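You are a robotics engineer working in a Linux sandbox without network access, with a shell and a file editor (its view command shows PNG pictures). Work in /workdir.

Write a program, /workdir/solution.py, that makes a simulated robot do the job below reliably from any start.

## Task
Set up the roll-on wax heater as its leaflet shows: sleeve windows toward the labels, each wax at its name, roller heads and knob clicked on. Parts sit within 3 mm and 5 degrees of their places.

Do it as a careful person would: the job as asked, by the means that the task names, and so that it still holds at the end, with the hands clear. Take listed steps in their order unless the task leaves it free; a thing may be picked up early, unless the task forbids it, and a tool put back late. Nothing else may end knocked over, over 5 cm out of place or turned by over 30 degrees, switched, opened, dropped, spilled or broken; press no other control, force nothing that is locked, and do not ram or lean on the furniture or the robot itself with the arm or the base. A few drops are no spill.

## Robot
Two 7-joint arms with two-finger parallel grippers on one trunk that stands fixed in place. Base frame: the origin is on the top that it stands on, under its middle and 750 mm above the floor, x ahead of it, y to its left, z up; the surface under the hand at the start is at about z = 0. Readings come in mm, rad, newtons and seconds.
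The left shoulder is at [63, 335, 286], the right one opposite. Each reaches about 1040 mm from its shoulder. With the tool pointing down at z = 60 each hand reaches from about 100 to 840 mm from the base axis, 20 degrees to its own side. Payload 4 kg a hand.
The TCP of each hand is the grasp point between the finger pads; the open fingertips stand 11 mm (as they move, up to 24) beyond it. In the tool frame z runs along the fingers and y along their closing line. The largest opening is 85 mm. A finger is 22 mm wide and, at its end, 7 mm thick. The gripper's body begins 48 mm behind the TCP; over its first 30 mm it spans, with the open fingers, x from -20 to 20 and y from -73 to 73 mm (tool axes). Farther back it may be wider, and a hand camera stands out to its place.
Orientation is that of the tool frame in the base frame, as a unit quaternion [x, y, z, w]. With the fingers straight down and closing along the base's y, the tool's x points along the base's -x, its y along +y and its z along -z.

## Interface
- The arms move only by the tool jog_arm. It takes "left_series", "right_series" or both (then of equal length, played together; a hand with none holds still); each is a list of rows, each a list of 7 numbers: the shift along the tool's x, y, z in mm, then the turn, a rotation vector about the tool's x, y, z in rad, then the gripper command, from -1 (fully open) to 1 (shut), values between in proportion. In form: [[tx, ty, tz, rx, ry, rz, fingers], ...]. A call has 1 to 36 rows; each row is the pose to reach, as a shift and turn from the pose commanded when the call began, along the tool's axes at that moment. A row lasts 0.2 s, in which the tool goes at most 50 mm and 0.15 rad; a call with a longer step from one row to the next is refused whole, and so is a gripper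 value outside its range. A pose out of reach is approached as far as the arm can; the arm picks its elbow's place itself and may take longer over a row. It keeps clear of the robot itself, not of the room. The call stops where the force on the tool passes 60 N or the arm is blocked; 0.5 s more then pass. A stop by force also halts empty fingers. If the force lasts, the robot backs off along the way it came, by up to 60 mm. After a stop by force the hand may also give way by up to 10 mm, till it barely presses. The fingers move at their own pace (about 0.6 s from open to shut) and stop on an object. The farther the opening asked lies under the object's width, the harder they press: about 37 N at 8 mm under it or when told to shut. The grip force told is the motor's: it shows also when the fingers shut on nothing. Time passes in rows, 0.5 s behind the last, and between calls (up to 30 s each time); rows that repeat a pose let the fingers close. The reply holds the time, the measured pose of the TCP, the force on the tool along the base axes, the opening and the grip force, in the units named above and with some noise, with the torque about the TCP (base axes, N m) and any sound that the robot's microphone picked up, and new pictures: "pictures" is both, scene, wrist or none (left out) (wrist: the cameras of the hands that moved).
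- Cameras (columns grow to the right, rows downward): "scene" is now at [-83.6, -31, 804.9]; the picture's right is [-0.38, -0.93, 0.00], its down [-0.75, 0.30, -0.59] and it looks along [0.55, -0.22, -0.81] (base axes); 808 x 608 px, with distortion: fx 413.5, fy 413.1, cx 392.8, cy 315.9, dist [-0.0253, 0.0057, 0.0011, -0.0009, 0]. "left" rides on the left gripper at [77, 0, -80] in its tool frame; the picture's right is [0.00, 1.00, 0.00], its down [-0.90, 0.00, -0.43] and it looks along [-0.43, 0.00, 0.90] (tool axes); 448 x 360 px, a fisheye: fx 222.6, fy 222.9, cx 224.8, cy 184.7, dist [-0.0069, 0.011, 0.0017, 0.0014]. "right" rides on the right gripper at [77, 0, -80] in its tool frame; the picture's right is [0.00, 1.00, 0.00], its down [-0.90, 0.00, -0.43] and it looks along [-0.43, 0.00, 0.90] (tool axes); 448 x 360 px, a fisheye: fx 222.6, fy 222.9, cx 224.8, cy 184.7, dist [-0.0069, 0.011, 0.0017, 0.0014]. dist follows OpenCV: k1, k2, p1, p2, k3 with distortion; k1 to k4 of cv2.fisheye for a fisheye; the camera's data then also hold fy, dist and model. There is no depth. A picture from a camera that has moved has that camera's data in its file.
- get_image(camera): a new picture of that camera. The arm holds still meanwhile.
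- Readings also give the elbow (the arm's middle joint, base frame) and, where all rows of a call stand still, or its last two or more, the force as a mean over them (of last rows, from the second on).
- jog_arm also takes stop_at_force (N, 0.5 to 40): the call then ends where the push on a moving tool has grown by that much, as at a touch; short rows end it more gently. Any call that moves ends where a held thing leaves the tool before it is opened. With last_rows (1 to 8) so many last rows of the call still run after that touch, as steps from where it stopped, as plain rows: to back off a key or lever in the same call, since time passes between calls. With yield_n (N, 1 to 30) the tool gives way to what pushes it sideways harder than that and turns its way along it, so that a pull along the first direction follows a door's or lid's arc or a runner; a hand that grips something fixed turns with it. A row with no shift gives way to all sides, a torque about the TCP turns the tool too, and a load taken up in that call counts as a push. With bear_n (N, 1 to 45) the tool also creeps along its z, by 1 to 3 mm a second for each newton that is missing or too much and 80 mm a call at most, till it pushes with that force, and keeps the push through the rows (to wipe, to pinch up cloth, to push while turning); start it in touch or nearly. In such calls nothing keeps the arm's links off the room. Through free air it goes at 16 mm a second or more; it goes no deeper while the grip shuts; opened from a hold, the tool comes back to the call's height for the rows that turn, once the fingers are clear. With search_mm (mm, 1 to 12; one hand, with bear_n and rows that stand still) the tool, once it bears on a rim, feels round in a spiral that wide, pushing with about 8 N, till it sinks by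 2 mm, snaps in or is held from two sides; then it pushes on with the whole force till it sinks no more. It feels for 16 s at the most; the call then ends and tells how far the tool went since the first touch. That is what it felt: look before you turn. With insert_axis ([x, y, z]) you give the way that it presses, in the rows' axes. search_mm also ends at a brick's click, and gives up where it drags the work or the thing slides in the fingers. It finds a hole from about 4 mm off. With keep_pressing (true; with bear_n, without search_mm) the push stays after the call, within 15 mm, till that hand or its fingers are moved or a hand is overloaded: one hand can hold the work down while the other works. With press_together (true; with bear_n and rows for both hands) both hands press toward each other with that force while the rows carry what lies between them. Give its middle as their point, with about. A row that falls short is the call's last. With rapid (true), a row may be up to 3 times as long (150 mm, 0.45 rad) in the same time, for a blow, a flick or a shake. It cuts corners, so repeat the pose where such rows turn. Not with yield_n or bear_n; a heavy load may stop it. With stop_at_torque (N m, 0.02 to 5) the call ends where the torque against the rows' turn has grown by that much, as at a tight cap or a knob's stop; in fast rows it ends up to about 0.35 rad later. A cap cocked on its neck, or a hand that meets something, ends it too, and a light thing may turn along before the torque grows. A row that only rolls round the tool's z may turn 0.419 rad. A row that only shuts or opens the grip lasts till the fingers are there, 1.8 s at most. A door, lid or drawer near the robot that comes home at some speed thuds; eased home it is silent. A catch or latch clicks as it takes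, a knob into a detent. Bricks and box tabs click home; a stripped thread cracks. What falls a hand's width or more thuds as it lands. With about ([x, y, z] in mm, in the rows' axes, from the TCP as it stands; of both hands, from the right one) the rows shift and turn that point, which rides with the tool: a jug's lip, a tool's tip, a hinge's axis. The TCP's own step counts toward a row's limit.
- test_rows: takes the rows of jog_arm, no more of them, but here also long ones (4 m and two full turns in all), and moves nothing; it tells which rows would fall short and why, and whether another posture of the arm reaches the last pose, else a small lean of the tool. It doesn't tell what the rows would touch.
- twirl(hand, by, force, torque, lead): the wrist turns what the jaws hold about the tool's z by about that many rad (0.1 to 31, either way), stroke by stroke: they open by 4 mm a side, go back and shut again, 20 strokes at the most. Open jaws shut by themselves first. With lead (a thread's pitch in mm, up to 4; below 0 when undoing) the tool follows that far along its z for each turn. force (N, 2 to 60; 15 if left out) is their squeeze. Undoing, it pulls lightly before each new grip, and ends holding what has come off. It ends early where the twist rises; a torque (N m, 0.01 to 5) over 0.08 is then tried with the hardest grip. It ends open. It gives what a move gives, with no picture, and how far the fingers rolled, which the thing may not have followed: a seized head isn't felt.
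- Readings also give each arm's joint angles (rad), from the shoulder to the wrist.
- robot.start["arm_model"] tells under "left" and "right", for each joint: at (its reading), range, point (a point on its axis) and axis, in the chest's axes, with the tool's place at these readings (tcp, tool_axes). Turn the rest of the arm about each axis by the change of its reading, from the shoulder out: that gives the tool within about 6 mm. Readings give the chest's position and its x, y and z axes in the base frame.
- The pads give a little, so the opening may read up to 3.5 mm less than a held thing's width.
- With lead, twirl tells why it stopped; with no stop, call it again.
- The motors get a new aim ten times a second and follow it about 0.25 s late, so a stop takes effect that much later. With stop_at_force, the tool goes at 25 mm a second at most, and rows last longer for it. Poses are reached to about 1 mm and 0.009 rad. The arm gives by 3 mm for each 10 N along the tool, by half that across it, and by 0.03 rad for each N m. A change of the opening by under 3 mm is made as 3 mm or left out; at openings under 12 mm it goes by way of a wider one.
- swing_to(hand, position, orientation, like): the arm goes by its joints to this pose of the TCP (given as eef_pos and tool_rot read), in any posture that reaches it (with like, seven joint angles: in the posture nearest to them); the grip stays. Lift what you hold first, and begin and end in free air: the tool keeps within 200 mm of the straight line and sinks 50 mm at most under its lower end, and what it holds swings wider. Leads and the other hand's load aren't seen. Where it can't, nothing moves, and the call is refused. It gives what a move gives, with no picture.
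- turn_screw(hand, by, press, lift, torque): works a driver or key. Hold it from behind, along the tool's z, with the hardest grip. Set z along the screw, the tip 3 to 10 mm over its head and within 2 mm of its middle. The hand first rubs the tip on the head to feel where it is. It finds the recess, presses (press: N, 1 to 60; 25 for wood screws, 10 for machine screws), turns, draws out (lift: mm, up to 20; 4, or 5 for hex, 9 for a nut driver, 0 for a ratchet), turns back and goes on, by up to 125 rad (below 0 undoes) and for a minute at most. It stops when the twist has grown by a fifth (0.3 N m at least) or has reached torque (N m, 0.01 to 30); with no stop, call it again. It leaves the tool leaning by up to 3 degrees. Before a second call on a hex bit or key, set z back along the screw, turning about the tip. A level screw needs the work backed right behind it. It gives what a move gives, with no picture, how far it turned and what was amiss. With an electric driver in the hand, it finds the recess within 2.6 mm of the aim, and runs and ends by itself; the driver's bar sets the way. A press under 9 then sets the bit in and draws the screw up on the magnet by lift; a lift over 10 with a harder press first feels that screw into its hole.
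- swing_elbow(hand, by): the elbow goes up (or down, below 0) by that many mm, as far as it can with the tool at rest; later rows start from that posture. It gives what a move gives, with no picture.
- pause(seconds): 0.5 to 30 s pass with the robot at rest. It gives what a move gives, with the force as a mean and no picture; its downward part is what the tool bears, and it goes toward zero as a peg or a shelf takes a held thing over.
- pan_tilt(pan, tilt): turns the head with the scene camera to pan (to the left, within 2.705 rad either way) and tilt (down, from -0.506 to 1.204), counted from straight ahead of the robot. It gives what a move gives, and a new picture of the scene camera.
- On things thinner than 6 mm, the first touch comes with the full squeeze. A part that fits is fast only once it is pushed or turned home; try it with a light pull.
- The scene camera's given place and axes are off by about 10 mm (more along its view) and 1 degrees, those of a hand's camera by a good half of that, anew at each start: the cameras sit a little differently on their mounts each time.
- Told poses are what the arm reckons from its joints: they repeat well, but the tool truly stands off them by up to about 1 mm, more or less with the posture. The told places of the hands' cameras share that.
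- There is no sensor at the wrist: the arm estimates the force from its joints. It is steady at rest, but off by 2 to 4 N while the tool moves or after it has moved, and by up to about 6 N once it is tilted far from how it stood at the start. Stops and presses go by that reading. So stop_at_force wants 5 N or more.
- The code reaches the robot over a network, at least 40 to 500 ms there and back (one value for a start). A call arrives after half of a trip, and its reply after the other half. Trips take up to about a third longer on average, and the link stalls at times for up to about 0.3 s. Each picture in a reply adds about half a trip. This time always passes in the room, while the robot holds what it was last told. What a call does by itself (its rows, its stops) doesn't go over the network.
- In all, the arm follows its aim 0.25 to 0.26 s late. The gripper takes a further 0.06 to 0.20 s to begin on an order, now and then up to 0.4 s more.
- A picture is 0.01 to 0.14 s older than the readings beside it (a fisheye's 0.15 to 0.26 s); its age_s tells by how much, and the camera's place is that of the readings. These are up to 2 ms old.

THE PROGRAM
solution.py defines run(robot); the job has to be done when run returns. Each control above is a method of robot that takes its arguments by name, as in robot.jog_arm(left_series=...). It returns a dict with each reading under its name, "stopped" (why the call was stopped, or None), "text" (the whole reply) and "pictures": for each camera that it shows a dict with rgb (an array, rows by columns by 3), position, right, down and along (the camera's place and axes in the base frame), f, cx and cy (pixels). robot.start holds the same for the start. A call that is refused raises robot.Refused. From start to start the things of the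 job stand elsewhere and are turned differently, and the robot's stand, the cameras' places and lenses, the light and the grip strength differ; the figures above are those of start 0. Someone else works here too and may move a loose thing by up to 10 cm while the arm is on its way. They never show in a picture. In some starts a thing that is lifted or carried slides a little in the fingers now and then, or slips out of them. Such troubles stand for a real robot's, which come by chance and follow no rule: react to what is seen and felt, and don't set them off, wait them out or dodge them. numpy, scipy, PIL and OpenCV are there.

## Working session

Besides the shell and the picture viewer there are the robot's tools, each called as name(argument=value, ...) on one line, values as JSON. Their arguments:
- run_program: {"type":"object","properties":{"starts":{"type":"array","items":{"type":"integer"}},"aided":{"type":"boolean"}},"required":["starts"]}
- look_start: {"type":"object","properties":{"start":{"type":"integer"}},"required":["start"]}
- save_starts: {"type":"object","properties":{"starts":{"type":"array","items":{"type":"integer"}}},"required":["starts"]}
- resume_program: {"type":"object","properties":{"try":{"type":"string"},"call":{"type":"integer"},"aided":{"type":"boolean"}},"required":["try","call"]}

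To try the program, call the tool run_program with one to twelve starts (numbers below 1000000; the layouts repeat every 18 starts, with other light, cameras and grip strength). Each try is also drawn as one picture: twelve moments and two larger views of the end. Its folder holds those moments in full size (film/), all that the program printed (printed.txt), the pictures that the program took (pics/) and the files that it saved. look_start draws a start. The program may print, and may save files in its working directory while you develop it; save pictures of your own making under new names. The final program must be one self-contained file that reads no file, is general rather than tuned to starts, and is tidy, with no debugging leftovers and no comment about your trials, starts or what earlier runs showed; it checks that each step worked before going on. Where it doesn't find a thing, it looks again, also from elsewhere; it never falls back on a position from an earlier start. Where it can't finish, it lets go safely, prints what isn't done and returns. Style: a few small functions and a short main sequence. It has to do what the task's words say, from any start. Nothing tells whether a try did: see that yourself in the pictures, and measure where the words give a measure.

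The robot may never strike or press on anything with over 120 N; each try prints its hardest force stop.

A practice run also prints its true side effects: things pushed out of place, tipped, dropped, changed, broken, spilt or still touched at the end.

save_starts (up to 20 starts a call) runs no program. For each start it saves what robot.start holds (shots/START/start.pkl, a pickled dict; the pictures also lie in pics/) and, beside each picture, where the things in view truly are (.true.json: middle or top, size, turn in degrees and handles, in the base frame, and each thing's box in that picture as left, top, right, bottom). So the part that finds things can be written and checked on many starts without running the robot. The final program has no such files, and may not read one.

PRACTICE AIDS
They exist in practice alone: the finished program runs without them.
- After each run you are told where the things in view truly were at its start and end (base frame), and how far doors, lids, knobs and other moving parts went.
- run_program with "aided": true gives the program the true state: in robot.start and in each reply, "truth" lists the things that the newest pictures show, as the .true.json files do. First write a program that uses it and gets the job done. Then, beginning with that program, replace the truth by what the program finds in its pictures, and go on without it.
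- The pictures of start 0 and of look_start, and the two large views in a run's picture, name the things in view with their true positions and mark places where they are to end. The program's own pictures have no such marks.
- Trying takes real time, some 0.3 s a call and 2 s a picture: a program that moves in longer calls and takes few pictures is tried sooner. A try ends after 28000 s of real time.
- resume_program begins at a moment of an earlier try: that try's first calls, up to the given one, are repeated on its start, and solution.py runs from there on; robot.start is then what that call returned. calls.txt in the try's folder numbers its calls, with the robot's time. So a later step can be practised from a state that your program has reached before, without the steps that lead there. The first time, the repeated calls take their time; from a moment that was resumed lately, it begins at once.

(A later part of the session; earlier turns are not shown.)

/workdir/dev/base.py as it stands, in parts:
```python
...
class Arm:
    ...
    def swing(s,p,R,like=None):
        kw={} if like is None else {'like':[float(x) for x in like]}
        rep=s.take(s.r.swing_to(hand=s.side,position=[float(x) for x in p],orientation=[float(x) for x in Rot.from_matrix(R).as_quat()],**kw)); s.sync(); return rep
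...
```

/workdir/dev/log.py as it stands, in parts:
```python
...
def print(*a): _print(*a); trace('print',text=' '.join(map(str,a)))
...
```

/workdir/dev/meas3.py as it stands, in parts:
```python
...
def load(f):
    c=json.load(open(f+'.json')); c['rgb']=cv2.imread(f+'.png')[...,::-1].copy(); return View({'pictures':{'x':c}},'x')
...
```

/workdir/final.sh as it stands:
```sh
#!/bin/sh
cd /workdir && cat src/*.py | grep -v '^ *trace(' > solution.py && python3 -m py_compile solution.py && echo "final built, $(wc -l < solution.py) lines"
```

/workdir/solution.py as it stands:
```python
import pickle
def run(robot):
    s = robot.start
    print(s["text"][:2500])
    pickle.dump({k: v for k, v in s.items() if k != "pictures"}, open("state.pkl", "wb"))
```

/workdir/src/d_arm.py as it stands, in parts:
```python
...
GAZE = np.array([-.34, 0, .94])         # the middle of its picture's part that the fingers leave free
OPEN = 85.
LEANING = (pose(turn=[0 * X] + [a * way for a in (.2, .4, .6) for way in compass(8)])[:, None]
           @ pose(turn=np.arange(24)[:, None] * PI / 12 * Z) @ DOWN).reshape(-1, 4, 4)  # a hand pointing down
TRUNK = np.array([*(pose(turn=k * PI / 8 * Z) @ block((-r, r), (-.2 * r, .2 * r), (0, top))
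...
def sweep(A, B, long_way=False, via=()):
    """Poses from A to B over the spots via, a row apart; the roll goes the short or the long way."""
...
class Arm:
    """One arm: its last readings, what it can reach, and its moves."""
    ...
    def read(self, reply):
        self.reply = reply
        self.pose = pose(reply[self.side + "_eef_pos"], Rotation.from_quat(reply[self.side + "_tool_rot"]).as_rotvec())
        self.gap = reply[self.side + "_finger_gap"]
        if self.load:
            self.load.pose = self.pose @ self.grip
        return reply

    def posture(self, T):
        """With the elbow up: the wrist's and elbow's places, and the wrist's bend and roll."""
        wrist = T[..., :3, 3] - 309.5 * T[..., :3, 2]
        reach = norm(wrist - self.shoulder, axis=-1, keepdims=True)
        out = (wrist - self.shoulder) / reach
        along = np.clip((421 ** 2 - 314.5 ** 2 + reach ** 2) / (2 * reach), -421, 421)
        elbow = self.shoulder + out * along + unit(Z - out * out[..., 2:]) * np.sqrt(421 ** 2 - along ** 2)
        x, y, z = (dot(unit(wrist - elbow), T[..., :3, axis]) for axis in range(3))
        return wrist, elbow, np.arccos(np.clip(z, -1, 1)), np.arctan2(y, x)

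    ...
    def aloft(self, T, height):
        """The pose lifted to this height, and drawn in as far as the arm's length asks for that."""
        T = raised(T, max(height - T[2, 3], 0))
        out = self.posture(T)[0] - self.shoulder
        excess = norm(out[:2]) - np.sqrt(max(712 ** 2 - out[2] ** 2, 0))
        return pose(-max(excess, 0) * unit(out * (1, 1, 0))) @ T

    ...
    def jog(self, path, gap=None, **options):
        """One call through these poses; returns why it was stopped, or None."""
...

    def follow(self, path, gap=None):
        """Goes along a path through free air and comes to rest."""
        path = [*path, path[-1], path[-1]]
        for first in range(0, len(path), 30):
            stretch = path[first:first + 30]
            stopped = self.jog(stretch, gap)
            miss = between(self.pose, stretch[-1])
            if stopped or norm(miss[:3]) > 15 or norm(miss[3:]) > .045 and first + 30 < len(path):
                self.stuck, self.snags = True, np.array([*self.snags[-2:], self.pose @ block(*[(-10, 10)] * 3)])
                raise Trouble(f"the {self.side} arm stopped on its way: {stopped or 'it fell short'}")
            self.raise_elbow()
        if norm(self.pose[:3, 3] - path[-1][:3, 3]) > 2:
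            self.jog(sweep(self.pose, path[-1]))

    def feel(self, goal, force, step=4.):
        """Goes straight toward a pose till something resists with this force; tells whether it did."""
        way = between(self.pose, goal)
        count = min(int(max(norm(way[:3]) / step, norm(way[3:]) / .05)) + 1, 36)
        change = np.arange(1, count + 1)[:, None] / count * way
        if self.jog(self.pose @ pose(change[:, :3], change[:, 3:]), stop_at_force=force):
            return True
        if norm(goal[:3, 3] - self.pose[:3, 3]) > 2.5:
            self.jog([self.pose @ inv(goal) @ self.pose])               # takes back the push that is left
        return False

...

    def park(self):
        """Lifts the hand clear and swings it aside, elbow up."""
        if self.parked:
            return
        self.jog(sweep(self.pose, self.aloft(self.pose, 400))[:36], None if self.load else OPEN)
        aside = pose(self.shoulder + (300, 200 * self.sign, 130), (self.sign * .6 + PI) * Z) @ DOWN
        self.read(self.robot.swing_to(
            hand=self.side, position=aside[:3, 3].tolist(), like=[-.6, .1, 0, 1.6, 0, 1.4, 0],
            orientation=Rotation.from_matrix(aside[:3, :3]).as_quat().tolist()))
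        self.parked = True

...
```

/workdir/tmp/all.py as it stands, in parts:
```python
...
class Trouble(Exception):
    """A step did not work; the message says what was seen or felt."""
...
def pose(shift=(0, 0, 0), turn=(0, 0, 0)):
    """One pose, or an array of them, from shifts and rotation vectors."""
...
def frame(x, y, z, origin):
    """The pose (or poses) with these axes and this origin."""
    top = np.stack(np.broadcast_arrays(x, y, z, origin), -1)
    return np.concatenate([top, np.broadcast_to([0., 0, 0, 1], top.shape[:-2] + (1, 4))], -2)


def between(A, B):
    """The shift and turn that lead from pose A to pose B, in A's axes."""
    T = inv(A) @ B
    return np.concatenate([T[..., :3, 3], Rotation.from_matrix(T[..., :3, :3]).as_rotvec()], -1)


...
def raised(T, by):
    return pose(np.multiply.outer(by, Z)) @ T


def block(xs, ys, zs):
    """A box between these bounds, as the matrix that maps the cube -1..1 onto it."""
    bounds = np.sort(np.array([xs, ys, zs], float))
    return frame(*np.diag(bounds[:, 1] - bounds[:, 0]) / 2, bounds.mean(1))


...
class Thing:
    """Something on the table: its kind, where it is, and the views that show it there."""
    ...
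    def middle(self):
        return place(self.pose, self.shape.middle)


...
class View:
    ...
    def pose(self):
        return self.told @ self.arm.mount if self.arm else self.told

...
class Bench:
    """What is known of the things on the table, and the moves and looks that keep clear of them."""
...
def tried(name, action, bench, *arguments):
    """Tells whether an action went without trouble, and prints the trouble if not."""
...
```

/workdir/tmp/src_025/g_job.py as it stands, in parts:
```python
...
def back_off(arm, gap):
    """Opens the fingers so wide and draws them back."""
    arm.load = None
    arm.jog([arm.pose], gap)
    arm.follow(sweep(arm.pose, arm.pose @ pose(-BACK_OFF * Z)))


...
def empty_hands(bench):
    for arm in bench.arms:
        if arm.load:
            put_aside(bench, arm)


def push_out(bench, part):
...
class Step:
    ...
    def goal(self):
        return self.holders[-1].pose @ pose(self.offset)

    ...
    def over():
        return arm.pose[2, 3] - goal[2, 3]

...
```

```bash
cd /workdir && python3 - <<'E'
def sub(p,a,b):
    s=open(p).read(); assert s.count(a)==1,(p,a,s.count(a)); open(p,'w').write(s.replace(a,b))
p='src/d_arm.py'
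sub(p,'''OPEN = 85.
''','''OPEN = 85.
ASIDE = np.array([-.6, .11, 0, 1.39, 0, 1.64, 0])      # the joint angles of a parked arm
''')
sub(p,'''    def posture(self, T):
''','''    def pose_at(self, joints):
        """The tool's pose at these joint angles."""
        model, T = self.robot.start["arm_model"][self.side], pose(self.robot.start["chest position"])
        for turn, point, axis in zip(joints - model["at"], np.array(model["point"]), np.array(model["axis"])):
            T = T @ pose(point, turn * axis) @ pose(-point)
        return T @ frame(*model["tool_axes"], model["tcp"])

    def posture(self, T):
''')
sub(p,'''        self.gap = reply[self.side + "_finger_gap"]
''','''        self.gap, self.joints = reply[self.side + "_finger_gap"], np.array(reply[self.side + "_joint angles"])
''')
sub(p,'''    def follow(self, path, gap=None):
''','''    def snag(self, why):
        self.stuck, self.snags = True, np.array([*self.snags[-2:], self.pose @ block(*[(-10, 10)] * 3)])
        raise Trouble(f"the {self.side} arm stopped on its way: {why}")

    def follow(self, path, gap=None):
''')
sub(p,'''                self.stuck, self.snags = True, np.array([*self.snags[-2:], self.pose @ block(*[(-10, 10)] * 3)])
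                raise Trouble(f"the {self.side} arm stopped on its way: {stopped or 'it fell short'}")
''','''                self.snag(stopped or "it fell short")
''')
sub(p,'''            return True
        if norm(goal[:3, 3]''','''            return True
        if "out of reach" in self.reply["text"]:
            self.snag("it fell short")
        if norm(goal[:3, 3]''')
s=open(p).read(); s=s[:s.index('    def park(self):')]+'''    def swing(self, joints, splits=3):
        """Goes to these joint angles; where that is refused, by way of those halfway, if the hand is high there."""
        T, halfway = self.pose_at(joints), (self.joints + joints) / 2
        try:
            self.read(self.robot.swing_to(hand=self.side, position=T[:3, 3].tolist(), like=joints.tolist(),
                                          orientation=Rotation.from_matrix(T[:3, :3]).as_quat().tolist()))
        except self.robot.Refused:
            if not splits or self.pose_at(halfway)[2, 3] < 370:
                raise
            self.swing(halfway, splits - 1)
            self.swing(joints, splits - 1)

    def park(self):
        """Lifts the hand clear and swings it aside, elbow up."""
        if not self.parked:
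            self.jog(sweep(self.pose, self.aloft(self.pose, 400))[:36], None if self.load else OPEN)
            self.swing(ASIDE)
            self.parked = True

    def untwist(self):
        """Starts afresh from the side if it got stuck, or if the upper arm or the wrist has rolled over."""
        if self.stuck or abs(self.joints[2]) > 1.5 or abs(self.joints[4]) > 2 or self.joints[5] < 0:
            self.stuck = False
            self.park()

'''
open(p,'w').write(s)
sub('src/g_job.py','''    if arm.load:
        arm.feel(raised(arm.pose, -arm.load.middle[2]), 6, 3)
        back_off(arm, min(arm.gap + 10, OPEN))
''','''    if arm.load and arm.feel(raised(arm.pose, -arm.load.middle[2]), 6, 3):
        back_off(arm, min(arm.gap + 10, OPEN))
''')
E
cat > dev/t_fk.py <<'E'
exec(open('/workdir/dev/common.py').read())
for f in ['/workdir/runs/027_start116/state.pkl','/workdir/runs/028_start116/state.pkl']+['/workdir/shots/%d/start.pkl'%k for k in (0,8,10,14)]:
    class R: start=pickle.load(open(f,'rb'))
    for s in ('left','right'):
        a=Arm(R,s); print(f[-22:],s,between(a.pose,a.pose_at(a.joints)),a.pose_at(ASIDE)[:3,3],a.pose_at(ASIDE)[:3,0],np.round(R.start['arm_model'][s]['at'],1))
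class R: start=pickle.load(open('/workdir/runs/027_start116/state.pkl','rb'))
a=Arm(R,'right')
for k in np.linspace(0,1,9): T=a.pose_at(a.joints*(1-k)+k*ASIDE); print(k,T[:3,3],T[:3,2])
print({tuple(np.round(pickle.load(open(f,'rb'))[s+'_tool_rot'],1)) for f in glob.glob('/workdir/shots/*/start.pkl') for s in ('left','right')})
E
python3 dev/t_fk.py; grep -n "joint angles" src/*.py
```

```text
027_start116/state.pkl left [-0.45  0.05 -0.2   0.    0.    0.  ] [357.91 532.29 416.91] [0.83 0.56 0.  ] [ 0.8  0.7  0.   0.7 -0.   1.8  2.4]
027_start116/state.pkl right [-0.1  -0.26 -0.02 -0.    0.    0.  ] [ 358.08 -532.4   416.85] [ 0.83 -0.56  0.  ] [-0.6  0.4  0.2  1.5 -0.1  1.2 -2.4]
028_start116/state.pkl left [-0.36  0.1  -0.1   0.    0.    0.  ] [357.91 532.29 416.91] [0.83 0.56 0.  ] [ 0.8  0.7  0.   0.7 -0.   1.8  2.4]
028_start116/state.pkl right [-0.36  0.38 -0.03  0.   -0.   -0.  ] [ 358.08 -532.4   416.85] [ 0.83 -0.56  0.  ] [-0.6  0.4  0.2  1.5 -0.1  1.2 -2.4]
kdir/shots/0/start.pkl left [ 0.15 -0.14 -0.41  0.   -0.    0.  ] [358.02 532.18 416.77] [0.83 0.56 0.  ] [ 0.6  0.5 -0.3  1.   0.1  1.7  2.4]
kdir/shots/0/start.pkl right [-0.21 -0.01  0.34 -0.    0.    0.  ] [ 358.09 -532.34  416.78] [ 0.83 -0.56  0.  ] [-0.1  0.2  0.5  1.5 -0.1  1.5 -2.5]
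kdir/shots/8/start.pkl left [ 0.25 -0.09  0.53 -0.    0.    0.  ] [358.15 532.24 416.71] [0.83 0.56 0.  ] [ 0.6  0.5 -0.3  1.   0.1  1.6  2.4]
kdir/shots/8/start.pkl right [-0.26 -0.64 -0.74  0.   -0.    0.  ] [ 358.15 -532.35  416.72] [ 0.83 -0.56  0.  ] [-0.5  0.4  0.4  1.4 -0.2  1.4 -2.3]
dir/shots/10/start.pkl left [-0.62 -0.38 -0.03  0.   -0.    0.  ] [358.1  532.28 416.8 ] [0.83 0.56 0.  ] [-0.5  0.4  0.2  1.5 -0.1  1.3 -2.4]
dir/shots/10/start.pkl right [-0.76  0.08 -0.18 -0.   -0.   -0.  ] [ 358.12 -532.25  416.86] [ 0.83 -0.56  0.  ] [ 0.9  0.4  0.1  1.3 -0.   1.4  2.3]
dir/shots/14/start.pkl left [ 0.11  0.35  0.39 -0.    0.   -0.  ] [357.91 532.33 416.69] [0.83 0.56 0.  ] [-0.   0.3  0.6  1.7 -0.2  1.3 -2.5]
dir/shots/14/start.pkl right [ 0.19  0.27  0.48 -0.   -0.   -0.  ] [ 358.1  -532.15  416.71] [ 0.83 -0.56  0.  ] [ 0.9  0.5 -0.   1.4  0.   1.3  2.3]
0.0 [ 507.37 -567.28  230.95] [ 0.58  0.24 -0.78]
0.125 [ 589.95 -632.97  294.96] [ 0.78  0.01 -0.62]
0.25 [ 618.57 -723.5   360.16] [ 0.82 -0.31 -0.48]
0.375 [ 589.79 -805.92  412.72] [ 0.68 -0.61 -0.4 ]
0.5 [ 520.75 -850.96  439.59] [ 0.43 -0.8  -0.42]
0.625 [ 442.22 -841.84  436.43] [ 0.17 -0.82 -0.55]
0.75 [ 384.08 -776.9   414.48] [-0.01 -0.67 -0.74]
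0.875 [ 359.74 -667.14  398.96] [-0.05 -0.38 -0.93]
1.0 [ 358.08 -532.4   416.85] [ 0. -0. -1.]
{(np.float64(0.0), np.float64(1.0), np.float64(-0.0), np.float64(0.0))}
src/d_arm.py:8:ASIDE = np.array([-.6, .11, 0, 1.39, 0, 1.64, 0])      # the joint angles of a parked arm
src/d_arm.py:69:        self.gap, self.joints = reply[self.side + "_finger_gap"], np.array(reply[self.side + "_joint angles"])
src/d_arm.py:75:        """The tool's pose at these joint angles."""
src/d_arm.py:169:        """Goes to these joint angles; where that is refused, by way of those halfway, if the hand is high there."""
```

```bash
cd /workdir && cat > dev/x_flip.py <<'E'

def run(robot):
    bench=Bench(robot); arm=bench.arms[1]
    arm.load=Thing("sleeve",pose((544,-570,155))); arm.grip=inv(arm.pose)@arm.load.pose; arm.asked_gap=30
    sw=robot.swing_to
    class R:
        Refused=robot.Refused; start=robot.start
        def __getattr__(s,n): return getattr(robot,n)
        def swing_to(s,**a):
            try: r=sw(**a)
            except robot.Refused as e: print('refused',np.round(a['like'],2),e); raise
            print('swung',r['right_joint angles'],r['right_eef_pos'],r['right_finger_gap']); return r
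    arm.robot=R()
    print(tried('untwist',lambda b:arm.untwist(),bench),arm.joints)
    print(tried('let go',let_go,bench,arm),arm.joints,arm.load)
E
(cat src/*.py | grep -v '^ *trace('; cat dev/x_flip.py) > solution.py; python3 -m py_compile solution.py
```

```text
(no output)
```

resume_program(try="026_start116", call=267)

```text
start 116: the program ran to its end; ended at 782 s after 15 calls; force stops 0; side effects: none; picture: runs/029_start116/film.png
truly, at the start (base frame, mm): heater dock middle [355.0, -281.0, 32.0], turned -45.0 degrees; heating sleeve middle [-5.0, -229.0, 44.0], turned 10.0 degrees; honey roll-on cartridge middle [684.0, -587.0, 25.0], turned -62.0 degrees; roller cover middle [249.0, -337.0, 20.0], turned 18.0 degrees; heating sleeve middle [58.0, -103.0, 52.0], turned 72.0 degrees; rose roll-on cartridge middle [401.0, -637.0, 25.0], turned -149.0 degrees; roller cover middle [173.0, -124.0, 20.0], turned 90.0 degrees; heating sleeve middle [105.0, 22.0, 51.0], turned 77.0 degrees; aloe roll-on cartridge middle [281.0, -504.0, 13.0], turned 106.0 degrees; roller cover middle [260.0, -107.0, 20.0], turned -135.0 degrees; roller head middle [428.0, -520.0, 23.0], turned -45.0 degrees; roller head middle [477.0, -470.0, 23.0], turned -45.0 degrees; roller head middle [527.0, -421.0, 23.0], turned -45.0 degrees; heat knob middle [183.0, -298.0, 18.0], turned -111.0 degrees; wax heater leaflet middle [502.0, -149.0, 133.0], turned -44.0 degrees; wax board middle [325.0, -311.0, 4.0], turned -45.0 degrees
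truly, at the end (base frame, mm): heater dock middle [355.0, -281.0, 32.0], turned -45.0 degrees; heating sleeve middle [365.0, -531.0, 46.0], turned 146.0 degrees; honey roll-on cartridge middle [684.0, -587.0, 25.0], turned -62.0 degrees; roller cover middle [249.0, -337.0, 20.0], turned 18.0 degrees; heating sleeve middle [286.0, -201.0, 68.0], turned -45.0 degrees; rose roll-on cartridge middle [401.0, -637.0, 25.0], turned -149.0 degrees; roller cover middle [173.0, -124.0, 20.0], turned 90.0 degrees; heating sleeve middle [346.0, -262.0, 68.0], turned -45.0 degrees; aloe roll-on cartridge middle [279.0, -503.0, 13.0], turned 107.0 degrees; roller cover middle [260.0, -107.0, 20.0], turned -135.0 degrees; roller head middle [428.0, -520.0, 23.0], turned -45.0 degrees; roller head middle [477.0, -470.0, 23.0], turned -45.0 degrees; roller head middle [527.0, -421.0, 23.0], turned -45.0 degrees; heat knob middle [448.0, -369.0, 54.0], turned 108.0 degrees
refused [-0.6   0.11  0.    1.39  0.    1.64  0.  ] it found no way there; nothing moved
refused [-1.1   0.28 -0.57  1.43  1.49  0.29  1.47] it found no way there; nothing moved
swung [-1.368, 0.365, -0.88, 1.459, 2.244, -0.38, 2.201] [657.3, -652.8, 565.3] 38.1
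refused [-1.1   0.28 -0.57  1.43  1.49  0.29  1.47] it found no way there; nothing moved
swung [-1.276, 0.333, -0.785, 1.449, 1.857, -0.028, 1.866] [645.6, -739.0, 614.0] 38.1
swung [-1.072, 0.269, -0.529, 1.435, 1.471, 0.278, 1.47] [585.9, -809.0, 614.4] 38.1
refused [-0.6   0.11  0.    1.39  0.    1.64  0.  ] it found no way there; nothing moved
swung [-0.902, 0.195, -0.351, 1.41, 0.761, 0.97, 0.724] [433.7, -785.5, 491.7] 38.1
swung [-0.641, 0.112, -0.045, 1.386, 0.003, 1.642, -0.005] [358.1, -532.2, 417.3] 38.1
True [-0.641  0.112 -0.045  1.386  0.003  1.642 -0.005]
swung [-0.59, 0.11, 0.01, 1.389, -0.002, 1.642, 0.002] [357.9, -532.0, 417.1] 85.0
True [-0.59   0.11   0.01   1.389 -0.002  1.642  0.002] None
```

```bash
cd /workdir && sed -i 's/def swing(self, joints, splits=3)/def swing(self, joints, splits=4)/' src/d_arm.py && ./final.sh && python3 dev/lint.py && awk 'length>120' solution.py | wc -l && grep -n -i "trace\|pickle\|open(" solution.py; rm -rf tmp/src_030; cp -r src tmp/src_030; cp solution.py tmp/solution_030.py; md5sum solution.py; sed -n '/^class Arm/,/^# ------/p' solution.py | tail -50
```

```text
final built, 1686 lines
unused in swing {None}
152 [(47, 'match_edges'), (32, 'inspect'), (28, 'route'), (28, 'find_part'), (26, 'moves'), (23, 'try_step'), (23, 'calibrate'), (22, 'plan_move')]
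0
9645fe4f2af0af7d038e8f12b32bea99  solution.py

    def feel(self, goal, force, step=4.):
        """Goes straight toward a pose till something resists with this force; tells whether it did."""
        way = between(self.pose, goal)
        count = min(int(max(norm(way[:3]) / step, norm(way[3:]) / .05)) + 1, 36)
        change = np.arange(1, count + 1)[:, None] / count * way
        if self.jog(self.pose @ pose(change[:, :3], change[:, 3:]), stop_at_force=force):
            return True
        if "out of reach" in self.reply["text"]:
            self.snag("it fell short")
        if norm(goal[:3, 3] - self.pose[:3, 3]) > 2.5:
            self.jog([self.pose @ inv(goal) @ self.pose])               # takes back the push that is left
        return False

    def raise_elbow(self):
        sag = self.posture(self.pose)[1] - self.reply[self.side + "_elbow"]
        if norm(sag) > 70 and sag[2] > 5:
            self.read(self.robot.swing_elbow(hand=self.side, by=float(sag[2])))

    def look(self):
        return View(self.robot.get_image(camera=self.side)["pictures"][self.side], self)

    def swing(self, joints, splits=4):
        """Goes to these joint angles; where that is refused, by way of those halfway, if the hand is high there."""
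        T, halfway = self.pose_at(joints), (self.joints + joints) / 2
        try:
            self.read(self.robot.swing_to(hand=self.side, position=T[:3, 3].tolist(), like=joints.tolist(),
                                          orientation=Rotation.from_matrix(T[:3, :3]).as_quat().tolist()))
        except self.robot.Refused:
            if not splits or self.pose_at(halfway)[2, 3] < 370:
                raise
            self.swing(halfway, splits - 1)
            self.swing(joints, splits - 1)

    def park(self):
        """Lifts the hand clear and swings it aside, elbow up."""
        if not self.parked:
            self.jog(sweep(self.pose, self.aloft(self.pose, 400))[:36], None if self.load else OPEN)
            self.swing(ASIDE)
            self.parked = True

    def untwist(self):
        """Starts afresh from the side if it got stuck, or if the upper arm or the wrist has rolled over."""
        if self.stuck or abs(self.joints[2]) > 1.5 or abs(self.joints[4]) > 2 or self.joints[5] < 0:
            self.stuck = False
            self.park()



# ---------------------------------------------------------------- the bench: what lies where, and ways through it
```

run_program(starts=[118,119,120,121,122,123,124,125,126,134])

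```text
start 118: the program ran to its end; ended at 1320 s after 525 calls; force stops 0; side effects: none; picture: runs/030_start118/film.png
truly, at the start (base frame, mm): heater dock middle [496.0, 281.0, 32.0], turned -135.0 degrees; heating sleeve middle [591.0, 566.0, 52.0], turned -70.0 degrees; honey roll-on cartridge middle [276.0, 63.0, 63.0], turned 1.0 degrees; roller cover middle [550.0, 501.0, 20.0], turned 12.0 degrees; heating sleeve middle [697.0, 541.0, 52.0], turned -135.0 degrees; rose roll-on cartridge middle [81.0, 165.0, 25.0], turned 145.0 degrees; roller cover middle [619.0, 470.0, 20.0], turned -135.0 degrees; heating sleeve middle [838.0, 370.0, 44.0], turned -85.0 degrees; aloe roll-on cartridge middle [210.0, -55.0, 13.0], turned 166.0 degrees; roller cover middle [668.0, 421.0, 20.0], turned -135.0 degrees; roller head middle [349.0, 267.0, 23.0], turned -134.0 degrees; roller head middle [308.0, 159.0, 23.0], turned -135.0 degrees; roller head middle [366.0, 50.0, 20.0], turned 146.0 degrees; heat knob middle [453.0, 422.0, 18.0], turned 104.0 degrees; wax heater leaflet middle [645.0, 151.0, 133.0], turned -138.0 degrees; wax board middle [467.0, 311.0, 4.0], turned -135.0 degrees
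truly, at the end (base frame, mm): heater dock middle [497.0, 282.0, 32.0], turned -135.0 degrees; heating sleeve middle [577.0, 350.0, 68.0], turned -135.0 degrees; honey roll-on cartridge middle [577.0, 350.0, 89.0], turned 45.0 degrees; roller cover middle [577.0, 349.0, 160.0], turned 45.0 degrees; heating sleeve middle [516.0, 290.0, 68.0], turned -135.0 degrees; rose roll-on cartridge middle [516.0, 290.0, 89.0], turned -135.0 degrees; roller cover middle [456.0, 230.0, 160.0], turned -135.0 degrees; heating sleeve middle [457.0, 230.0, 68.0], turned -135.0 degrees; aloe roll-on cartridge middle [456.0, 230.0, 89.0], turned -135.0 degrees; roller cover middle [516.0, 289.0, 160.0], turned -135.0 degrees; roller head middle [456.0, 230.0, 150.0], turned 45.0 degrees; roller head middle [577.0, 350.0, 151.0], turned 45.0 degrees; roller head middle [516.0, 290.0, 150.0], turned -135.0 degrees; heat knob middle [409.0, 188.0, 54.0], turned -120.0 degrees; gel polish bottle middle [552.0, -358.0, 171.0], turned 139.0 degrees; gel polish bottle middle [599.0, -405.0, 171.0], turned 131.0 degrees
rose cover: the cover is not where it was
The heater is set up.

start 119: the program ran to its end; ended at 1305 s after 508 calls; force stops 0; side effects: none; picture: runs/030_start119/film.png
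truly, at the start (base frame, mm): heater dock middle [390.0, -246.0, 32.0], turned -45.0 degrees; heating sleeve middle [79.0, -98.0, 52.0], turned -45.0 degrees; honey roll-on cartridge middle [682.0, -468.0, 63.0], turned 65.0 degrees; roller cover middle [175.0, -216.0, 20.0], turned 46.0 degrees; heating sleeve middle [131.0, -46.0, 52.0], turned -45.0 degrees; rose roll-on cartridge middle [432.0, -552.0, 55.0], turned 100.0 degrees; roller cover middle [199.0, -262.0, 19.0], turned 52.0 degrees; heating sleeve middle [288.0, 53.0, 44.0], turned 40.0 degrees; aloe roll-on cartridge middle [591.0, -455.0, 63.0], turned 92.0 degrees; roller cover middle [300.0, -52.0, 16.0], turned 137.0 degrees; roller head middle [378.0, -424.0, 23.0], turned 66.0 degrees; roller head middle [513.0, -435.0, 23.0], turned -45.0 degrees; roller head middle [562.0, -385.0, 23.0], turned -45.0 degrees; heat knob middle [139.0, -182.0, 18.0], turned -128.0 degrees; wax heater leaflet middle [534.0, -103.0, 133.0], turned -45.0 degrees; wax board middle [361.0, -276.0, 4.0], turned -45.0 degrees
truly, at the end (base frame, mm): heater dock middle [391.0, -246.0, 32.0], turned -45.0 degrees; heating sleeve middle [443.0, -287.0, 68.0], turned -45.0 degrees; honey roll-on cartridge middle [324.0, -167.0, 89.0], turned -45.0 degrees; roller cover middle [443.0, -287.0, 160.0], turned 134.0 degrees; heating sleeve middle [383.0, -227.0, 68.0], turned -45.0 degrees; rose roll-on cartridge middle [383.0, -227.0, 89.0], turned 135.0 degrees; roller cover middle [383.0, -227.0, 160.0], turned -45.0 degrees; heating sleeve middle [324.0, -167.0, 68.0], turned -45.0 degrees; aloe roll-on cartridge middle [443.0, -287.0, 89.0], turned 134.0 degrees; roller cover middle [324.0, -167.0, 160.0],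 turned 134.0 degrees; roller head middle [443.0, -287.0, 150.0], turned 134.0 degrees; roller head middle [383.0, -227.0, 150.0], turned -45.0 degrees; roller head middle [324.0, -167.0, 150.0], turned 135.0 degrees; heat knob middle [485.0, -334.0, 54.0], turned -135.0 degrees
honey cover: the cover is not where it was
The heater is set up.

start 120: the program ran to its end; ended at 1103 s after 444 calls; force stops 0; side effects: none; picture: runs/030_start120/film.png
truly, at the start (base frame, mm): heater dock middle [426.0, -211.0, 32.0], turned -45.0 degrees; heating sleeve middle [114.0, -63.0, 52.0], turned -45.0 degrees; honey roll-on cartridge middle [690.0, -446.0, 63.0], turned 111.0 degrees; roller cover middle [229.0, -52.0, 20.0], turned -41.0 degrees; heating sleeve middle [117.0, 45.0, 49.0], turned -19.0 degrees; rose roll-on cartridge middle [502.0, -622.0, 55.0], turned 78.0 degrees; roller cover middle [327.0, -264.0, 20.0], turned 4.0 degrees; heating sleeve middle [268.0, 57.0, 49.0], turned 23.0 degrees; aloe roll-on cartridge middle [426.0, -387.0, 63.0], turned -11.0 degrees; roller cover middle [286.0, -39.0, 20.0], turned -45.0 degrees; roller head middle [491.0, -443.0, 23.0], turned -99.0 degrees; roller head middle [535.0, -386.0, 23.0], turned 144.0 degrees; roller head middle [625.0, -351.0, 23.0], turned -33.0 degrees; heat knob middle [246.0, -182.0, 18.0], turned -66.0 degrees; wax heater leaflet middle [549.0, -75.0, 133.0], turned -43.0 degrees; wax board middle [396.0, -240.0, 4.0], turned -45.0 degrees
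truly, at the end (base frame, mm): heater dock middle [427.0, -210.0, 32.0], turned -45.0 degrees; heating sleeve middle [418.0, -191.0, 68.0], turned -44.0 degrees; honey roll-on cartridge middle [357.0, -131.0, 89.0], turned -45.0 degrees; roller cover middle [357.0, -130.0, 160.0], turned -45.0 degrees; heating sleeve middle [478.0, -251.0, 68.0], turned -44.0 degrees; rose roll-on cartridge middle [417.0, -191.0, 89.0], turned 135.0 degrees; roller cover middle [477.0, -251.0, 160.0], turned 135.0 degrees; heating sleeve middle [357.0, -131.0, 68.0], turned -45.0 degrees; aloe roll-on cartridge middle [477.0, -250.0, 89.0], turned -44.0 degrees; roller cover middle [418.0, -191.0, 160.0], turned 135.0 degrees; roller head middle [357.0, -131.0, 151.0], turned 135.0 degrees; roller head middle [417.0, -191.0, 150.0], turned 135.0 degrees; roller head middle [477.0, -250.0, 150.0], turned -46.0 degrees; heat knob middle [520.0, -298.0, 54.0], turned 141.0 degrees
knob: the knob is not where it was
The heater is set up.

start 121: the program ran to its end; ended at 1326 s after 550 calls; force stops 0; side effects: none; picture: runs/030_start121/film.png
truly, at the start (base frame, mm): heater dock middle [467.0, -262.0, 32.0], turned -46.0 degrees; heating sleeve middle [162.0, -128.0, 52.0], turned -73.0 degrees; honey roll-on cartridge middle [830.0, -451.0, 13.0], turned 120.0 degrees; roller cover middle [230.0, -185.0, 20.0], turned -46.0 degrees; heating sleeve middle [229.0, -68.0, 52.0], turned 102.0 degrees; rose roll-on cartridge middle [475.0, -585.0, 55.0], turned -52.0 degrees; roller cover middle [424.0, -392.0, 20.0], turned -41.0 degrees; heating sleeve middle [395.0, 99.0, 44.0], turned 105.0 degrees; aloe roll-on cartridge middle [653.0,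 -488.0, 63.0], turned 4.0 degrees; roller cover middle [318.0, -107.0, 20.0], turned -36.0 degrees; roller head middle [536.0, -501.0, 23.0], turned -46.0 degrees; roller head middle [586.0, -453.0, 23.0], turned -46.0 degrees; roller head middle [636.0, -404.0, 23.0], turned -46.0 degrees; heat knob middle [379.0, -317.0, 18.0], turned -94.0 degrees; wax heater leaflet middle [614.0, -138.0, 133.0], turned -48.0 degrees; wax board middle [436.0, -291.0, 4.0], turned -46.0 degrees
truly, at the end (base frame, mm): heater dock middle [467.0, -262.0, 32.0], turned -46.0 degrees; heating sleeve middle [519.0, -303.0, 68.0], turned -46.0 degrees; honey roll-on cartridge middle [400.0, -181.0, 89.0], turned 134.0 degrees; roller cover middle [520.0, -302.0, 160.0], turned -45.0 degrees; heating sleeve middle [400.0, -181.0, 68.0], turned -46.0 degrees; rose roll-on cartridge middle [460.0, -242.0, 89.0], turned -46.0 degrees; roller cover middle [400.0, -180.0, 160.0], turned -46.0 degrees; heating sleeve middle [460.0, -242.0, 68.0], turned -46.0 degrees; aloe roll-on cartridge middle [520.0, -303.0, 89.0], turned -46.0 degrees; roller cover middle [460.0, -242.0, 160.0], turned 134.0 degrees; roller head middle [520.0, -303.0, 150.0], turned -46.0 degrees; roller head middle [460.0, -242.0, 150.0], turned -46.0 degrees; roller head middle [400.0, -181.0, 151.0], turned -46.0 degrees; heat knob middle [559.0, -351.0, 54.0], turned -172.0 degrees
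honey cartridge: the honey slipped out of the fingers
honey cartridge: the honey slipped out of the fingers
The heater is set up.

start 122: the program ran to its end; ended at 1212 s after 488 calls; force stops 0; side effects: none; picture: runs/030_start122/film.png
truly, at the start (base frame, mm): heater dock middle [496.0, 282.0, 32.0], turned -135.0 degrees; heating sleeve middle [644.0, 593.0, 52.0], turned -135.0 degrees; honey roll-on cartridge middle [247.0, 10.0, 63.0], turned -65.0 degrees; roller cover middle [621.0, 478.0, 20.0], turned 39.0 degrees; heating sleeve middle [696.0, 541.0, 52.0], turned -135.0 degrees; rose roll-on cartridge middle [157.0, 197.0, 55.0], turned -146.0 degrees; roller cover middle [405.0, 401.0, 19.0], turned 6.0 degrees; heating sleeve middle [880.0, 376.0, 44.0], turned -69.0 degrees; aloe roll-on cartridge middle [187.0, -29.0, 17.0], turned -19.0 degrees; roller cover middle [668.0, 421.0, 20.0], turned -135.0 degrees; roller head middle [356.0, 289.0, 23.0], turned -39.0 degrees; roller head middle [295.0, 140.0, 23.0], turned -40.0 degrees; roller head middle [367.0, 86.0, 23.0], turned 176.0 degrees; heat knob middle [491.0, 463.0, 18.0], turned 149.0 degrees; client towel middle [143.0, -137.0, 29.0], its own corners [[43.0, -102.0, 3.0], [175.0, -136.0, 3.0], [273.0, -212.0, 3.0], [53.0, -80.0, 29.0]], 19% lying open; wax board middle [466.0, 311.0, 4.0], turned -135.0 degrees
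truly, at the end (base frame, mm): heater dock middle [497.0, 281.0, 32.0], turned -135.0 degrees; heating sleeve middle [577.0, 350.0, 68.0], turned -135.0 degrees; honey roll-on cartridge middle [577.0, 350.0, 89.0], turned 45.0 degrees; roller cover middle [518.0, 289.0, 160.0], turned 45.0 degrees; heating sleeve middle [517.0, 290.0, 68.0], turned -135.0 degrees; rose roll-on cartridge middle [518.0, 290.0, 89.0], turned -135.0 degrees; roller cover middle [457.0, 230.0, 160.0], turned 45.0 degrees; heating sleeve middle [457.0, 230.0, 68.0], turned -135.0 degrees; aloe roll-on cartridge middle [457.0, 230.0, 89.0], turned 45.0 degrees; roller cover middle [578.0, 350.0, 160.0], turned -135.0 degrees; roller head middle [457.0, 230.0, 151.0], turned -135.0 degrees; roller head middle [518.0, 290.0, 151.0], turned 45.0 degrees; roller head middle [577.0, 350.0, 150.0], turned -135.0 degrees; heat knob middle [409.0, 188.0, 54.0], turned 43.0 degrees; gel polish bottle middle [552.0, -358.0, 171.0], turned 139.0 degrees; gel polish bottle middle [599.0, -405.0, 171.0], turned 131.0 degrees
The heater is set up.

start 123: the program ran to its end; ended at 1245 s after 517 calls; force stops 0; side effects: none; picture: runs/030_start123/film.png
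truly, at the start (base frame, mm): heater dock middle [461.0, -246.0, 32.0], turned -45.0 degrees; heating sleeve middle [136.0, -154.0, 49.0], turned 54.0 degrees; honey roll-on cartridge middle [436.0, -384.0, 63.0], turned 76.0 degrees; roller cover middle [354.0, -357.0, 18.0], turned -152.0 degrees; heating sleeve middle [173.0, -38.0, 52.0], turned -164.0 degrees; rose roll-on cartridge middle [476.0, -590.0, 55.0], turned -114.0 degrees; roller cover middle [229.0, -157.0, 20.0], turned -73.0 degrees; heating sleeve middle [296.0, 52.0, 47.0], turned 106.0 degrees; aloe roll-on cartridge middle [716.0, -526.0, 63.0], turned -18.0 degrees; roller cover middle [353.0, -73.0, 20.0], turned -155.0 degrees; roller head middle [534.0, -484.0, 23.0], turned -45.0 degrees; roller head middle [571.0, -428.0, 23.0], turned 30.0 degrees; roller head middle [689.0, -409.0, 23.0], turned 48.0 degrees; heat knob middle [251.0, -248.0, 15.0], turned -166.0 degrees; wax heater leaflet middle [604.0, -103.0, 133.0], turned -45.0 degrees; wax board middle [431.0, -276.0, 4.0], turned -45.0 degrees
truly, at the end (base frame, mm): heater dock middle [462.0, -246.0, 32.0], turned -45.0 degrees; heating sleeve middle [513.0, -286.0, 68.0], turned -45.0 degrees; honey roll-on cartridge middle [393.0, -166.0, 89.0], turned -44.0 degrees; roller cover middle [393.0, -165.0, 160.0], turned -45.0 degrees; heating sleeve middle [393.0, -166.0, 68.0], turned -45.0 degrees; rose roll-on cartridge middle [453.0, -225.0, 89.0], turned -45.0 degrees; roller cover middle [453.0, -225.0, 160.0], turned -45.0 degrees; heating sleeve middle [453.0, -225.0, 68.0], turned -45.0 degrees; aloe roll-on cartridge middle [512.0, -286.0, 89.0], turned -45.0 degrees; roller cover middle [512.0, -286.0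, 160.0], turned 135.0 degrees; roller head middle [512.0, -286.0, 150.0], turned -45.0 degrees; roller head middle [453.0, -225.0, 151.0], turned -45.0 degrees; roller head middle [393.0, -166.0, 151.0], turned -45.0 degrees; heat knob middle [555.0, -334.0, 54.0], turned -178.0 degrees
aloe sleeve: the sleeve slipped out of the fingers
rose cartridge: the rose slipped out of the fingers
The heater is set up.

start 124: the program ran to its end; ended at 1085 s after 474 calls; force stops 0; side effects: none; picture: runs/030_start124/film.png
truly, at the start (base frame, mm): heater dock middle [508.0, -289.0, 32.0], turned 140.0 degrees; heating sleeve middle [193.0, -151.0, 52.0], turned 153.0 degrees; honey roll-on cartridge middle [755.0, -373.0, 15.0], turned -11.0 degrees; roller cover middle [258.0, -209.0, 20.0], turned -45.0 degrees; heating sleeve middle [237.0, -81.0, 52.0], turned -45.0 degrees; rose roll-on cartridge middle [519.0, -598.0, 55.0], turned -103.0 degrees; roller cover middle [392.0, -341.0, 20.0], turned 77.0 degrees; heating sleeve middle [350.0, 119.0, 44.0], turned 27.0 degrees; aloe roll-on cartridge middle [798.0, -514.0, 63.0], turned 34.0 degrees; roller cover middle [375.0, -100.0, 20.0], turned -163.0 degrees; roller head middle [537.0, -491.0, 23.0], turned -138.0 degrees; roller head middle [634.0, -498.0, 23.0], turned -137.0 degrees; roller head middle [668.0, -421.0, 23.0], turned -45.0 degrees; heat knob middle [315.0, -238.0, 18.0], turned -118.0 degrees; wax heater leaflet middle [640.0, -138.0, 133.0], turned -45.0 degrees; wax board middle [467.0, -311.0, 4.0], turned -45.0 degrees
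truly, at the end (base frame, mm): heater dock middle [509.0, -289.0, 32.0], turned 140.0 degrees; heating sleeve middle [453.0, -254.0, 68.0], turned 140.0 degrees; honey roll-on cartridge middle [585.0, -363.0, 89.0], turned -40.0 degrees; roller cover middle [454.0, -254.0, 160.0], turned -40.0 degrees; heating sleeve middle [585.0, -363.0, 68.0], turned 140.0 degrees; rose roll-on cartridge middle [519.0, -309.0, 89.0], turned -40.0 degrees; roller cover middle [519.0, -308.0, 160.0], turned 140.0 degrees; heating sleeve middle [519.0, -309.0, 68.0], turned 140.0 degrees; aloe roll-on cartridge middle [454.0, -254.0, 89.0], turned -40.0 degrees; roller cover middle [585.0, -362.0, 160.0], turned 140.0 degrees; roller head middle [519.0, -309.0, 150.0], turned -40.0 degrees; roller head middle [454.0, -254.0, 150.0], turned 140.0 degrees; roller head middle [585.0, -363.0, 150.0], turned -40.0 degrees; heat knob middle [408.0, -210.0, 54.0], turned -100.0 degrees
knob: the fingers hold 22 mm, not the knob
The heater is set up.

start 125: the program ran to its end; ended at 1394 s after 525 calls; force stops 0; side effects: none; picture: runs/030_start125/film.png
truly, at the start (base frame, mm): heater dock middle [496.0, -281.0, 32.0], turned -45.0 degrees; heating sleeve middle [249.0, -144.0, 52.0], turned 135.0 degrees; honey roll-on cartridge middle [738.0, -456.0, 63.0], turned 140.0 degrees; roller cover middle [272.0, -75.0, 20.0], turned 63.0 degrees; heating sleeve middle [190.0, -21.0, 49.0], turned 122.0 degrees; rose roll-on cartridge middle [459.0, -677.0, 55.0], turned 93.0 degrees; roller cover middle [371.0, -336.0, 20.0], turned -148.0 degrees; heating sleeve middle [437.0, 91.0, 44.0], turned -118.0 degrees; aloe roll-on cartridge middle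 [729.0, -534.0, 63.0], turned -148.0 degrees; roller cover middle [357.0, -110.0, 20.0], turned -45.0 degrees; roller head middle [530.0, -489.0, 23.0], turned -142.0 degrees; roller head middle [619.0, -470.0, 23.0], turned -45.0 degrees; roller head middle [668.0, -421.0, 23.0], turned -45.0 degrees; heat knob middle [336.0, -265.0, 18.0], turned -45.0 degrees; wax heater leaflet middle [679.0, -185.0, 133.0], turned -43.0 degrees; wax board middle [467.0, -311.0, 4.0], turned -45.0 degrees
truly, at the end (base frame, mm): heater dock middle [497.0, -282.0, 32.0], turned -45.0 degrees; heating sleeve middle [548.0, -322.0, 68.0], turned -45.0 degrees; honey roll-on cartridge middle [429.0, -202.0, 89.0], turned 135.0 degrees; roller cover middle [488.0, -262.0, 160.0], turned -45.0 degrees; heating sleeve middle [489.0, -262.0, 68.0], turned -45.0 degrees; rose roll-on cartridge middle [488.0, -262.0, 89.0], turned 135.0 degrees; roller cover middle [549.0, -322.0, 160.0], turned 135.0 degrees; heating sleeve middle [429.0, -202.0, 68.0], turned -45.0 degrees; aloe roll-on cartridge middle [548.0, -322.0, 89.0], turned 135.0 degrees; roller cover middle [429.0, -202.0, 160.0], turned 135.0 degrees; roller head middle [429.0, -202.0, 150.0], turned 135.0 degrees; roller head middle [488.0, -262.0, 150.0], turned -45.0 degrees; roller head middle [548.0, -322.0, 151.0], turned -45.0 degrees; heat knob middle [591.0, -369.0, 54.0], turned 150.0 degrees
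rose sleeve: the sleeve slipped out of the fingers
rose roller head: the head slipped out of the fingers
The heater is set up.

start 126: the program ran to its end; ended at 1261 s after 503 calls; force stops 0; side effects: none; picture: runs/030_start126/film.png
truly, at the start (base frame, mm): heater dock middle [496.0, -281.0, 32.0], turned -45.0 degrees; heating sleeve middle [187.0, -156.0, 52.0], turned 122.0 degrees; honey roll-on cartridge middle [505.0, -488.0, 63.0], turned -19.0 degrees; roller cover middle [325.0, -254.0, 20.0], turned 103.0 degrees; heating sleeve middle [237.0, -81.0, 52.0], turned -45.0 degrees; rose roll-on cartridge middle [760.0, -655.0, 13.0], turned -91.0 degrees; roller cover middle [272.0, -185.0, 20.0], turned -62.0 degrees; heating sleeve middle [269.0, 6.0, 52.0], turned -165.0 degrees; aloe roll-on cartridge middle [368.0, -451.0, 13.0], turned -84.0 degrees; roller cover middle [347.0, -131.0, 20.0], turned -16.0 degrees; roller head middle [561.0, -540.0, 23.0], turned -55.0 degrees; roller head middle [642.0, -492.0, 23.0], turned -63.0 degrees; roller head middle [689.0, -437.0, 23.0], turned -79.0 degrees; heat knob middle [392.0, -288.0, 18.0], turned 68.0 degrees; wax heater leaflet middle [571.0, -106.0, 133.0], turned -46.0 degrees; wax board middle [467.0, -311.0, 4.0], turned -45.0 degrees
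truly, at the end (base frame, mm): heater dock middle [498.0, -281.0, 32.0], turned -45.0 degrees; heating sleeve middle [550.0, -321.0, 68.0], turned -45.0 degrees; honey roll-on cartridge middle [429.0, -201.0, 89.0], turned -45.0 degrees; roller cover middle [550.0, -321.0, 160.0], turned 135.0 degrees; heating sleeve middle [489.0, -261.0, 68.0], turned -45.0 degrees; rose roll-on cartridge middle [489.0, -261.0, 89.0], turned -45.0 degrees; roller cover middle [490.0, -261.0, 160.0], turned -45.0 degrees; heating sleeve middle [430.0, -201.0, 68.0], turned -45.0 degrees; aloe roll-on cartridge middle [549.0, -321.0, 89.0], turned 135.0 degrees; roller cover middle [430.0, -201.0, 160.0], turned 135.0 degrees; roller head middle [429.0, -201.0, 151.0], turned -45.0 degrees; roller head middle [549.0, -321.0, 150.0], turned -45.0 degrees; roller head middle [489.0, -261.0, 150.0], turned -45.0 degrees; heat knob middle [591.0, -369.0, 54.0], turned 93.0 degrees
The heater is set up.

start 134: the program ran to its end; ended at 1500 s after 584 calls; force stops 0; side effects: none; picture: runs/030_start134/film.png
truly, at the start (base frame, mm): heater dock middle [355.0, -281.0, 32.0], turned -45.0 degrees; heating sleeve middle [-5.0, -229.0, 44.0], turned 10.0 degrees; honey roll-on cartridge middle [684.0, -587.0, 25.0], turned -62.0 degrees; roller cover middle [249.0, -337.0, 20.0], turned 18.0 degrees; heating sleeve middle [58.0, -103.0, 52.0], turned 72.0 degrees; rose roll-on cartridge middle [401.0, -638.0, 25.0], turned -149.0 degrees; roller cover middle [173.0, -124.0, 20.0], turned 90.0 degrees; heating sleeve middle [105.0, 22.0, 51.0], turned 77.0 degrees; aloe roll-on cartridge middle [281.0, -504.0, 13.0], turned 106.0 degrees; roller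 cover middle [260.0, -107.0, 20.0], turned -135.0 degrees; roller head middle [428.0, -520.0, 23.0], turned -45.0 degrees; roller head middle [477.0, -470.0, 23.0], turned -45.0 degrees; roller head middle [527.0, -421.0, 23.0], turned -45.0 degrees; heat knob middle [183.0, -298.0, 18.0], turned -111.0 degrees; wax heater leaflet middle [502.0, -149.0, 133.0], turned -44.0 degrees; wax board middle [325.0, -311.0, 4.0], turned -45.0 degrees
truly, at the end (base frame, mm): heater dock middle [356.0, -281.0, 32.0], turned -45.0 degrees; heating sleeve middle [407.0, -322.0, 68.0], turned -45.0 degrees; honey roll-on cartridge middle [287.0, -202.0, 89.0], turned -45.0 degrees; roller cover middle [407.0, -322.0, 160.0], turned -45.0 degrees; heating sleeve middle [287.0, -202.0, 68.0], turned -45.0 degrees; rose roll-on cartridge middle [347.0, -262.0, 89.0], turned -46.0 degrees; roller cover middle [288.0, -202.0, 160.0], turned -45.0 degrees; heating sleeve middle [347.0, -262.0, 68.0], turned -45.0 degrees; aloe roll-on cartridge middle [407.0, -322.0, 89.0], turned -45.0 degrees; roller cover middle [347.0, -262.0, 160.0], turned 134.0 degrees; roller head middle [407.0, -322.0, 150.0], turned -45.0 degrees; roller head middle [347.0, -262.0, 150.0], turned -46.0 degrees; roller head middle [287.0, -202.0, 150.0], turned 135.0 degrees; heat knob middle [449.0, -369.0, 54.0], turned -176.0 degrees
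The heater is set up.
```

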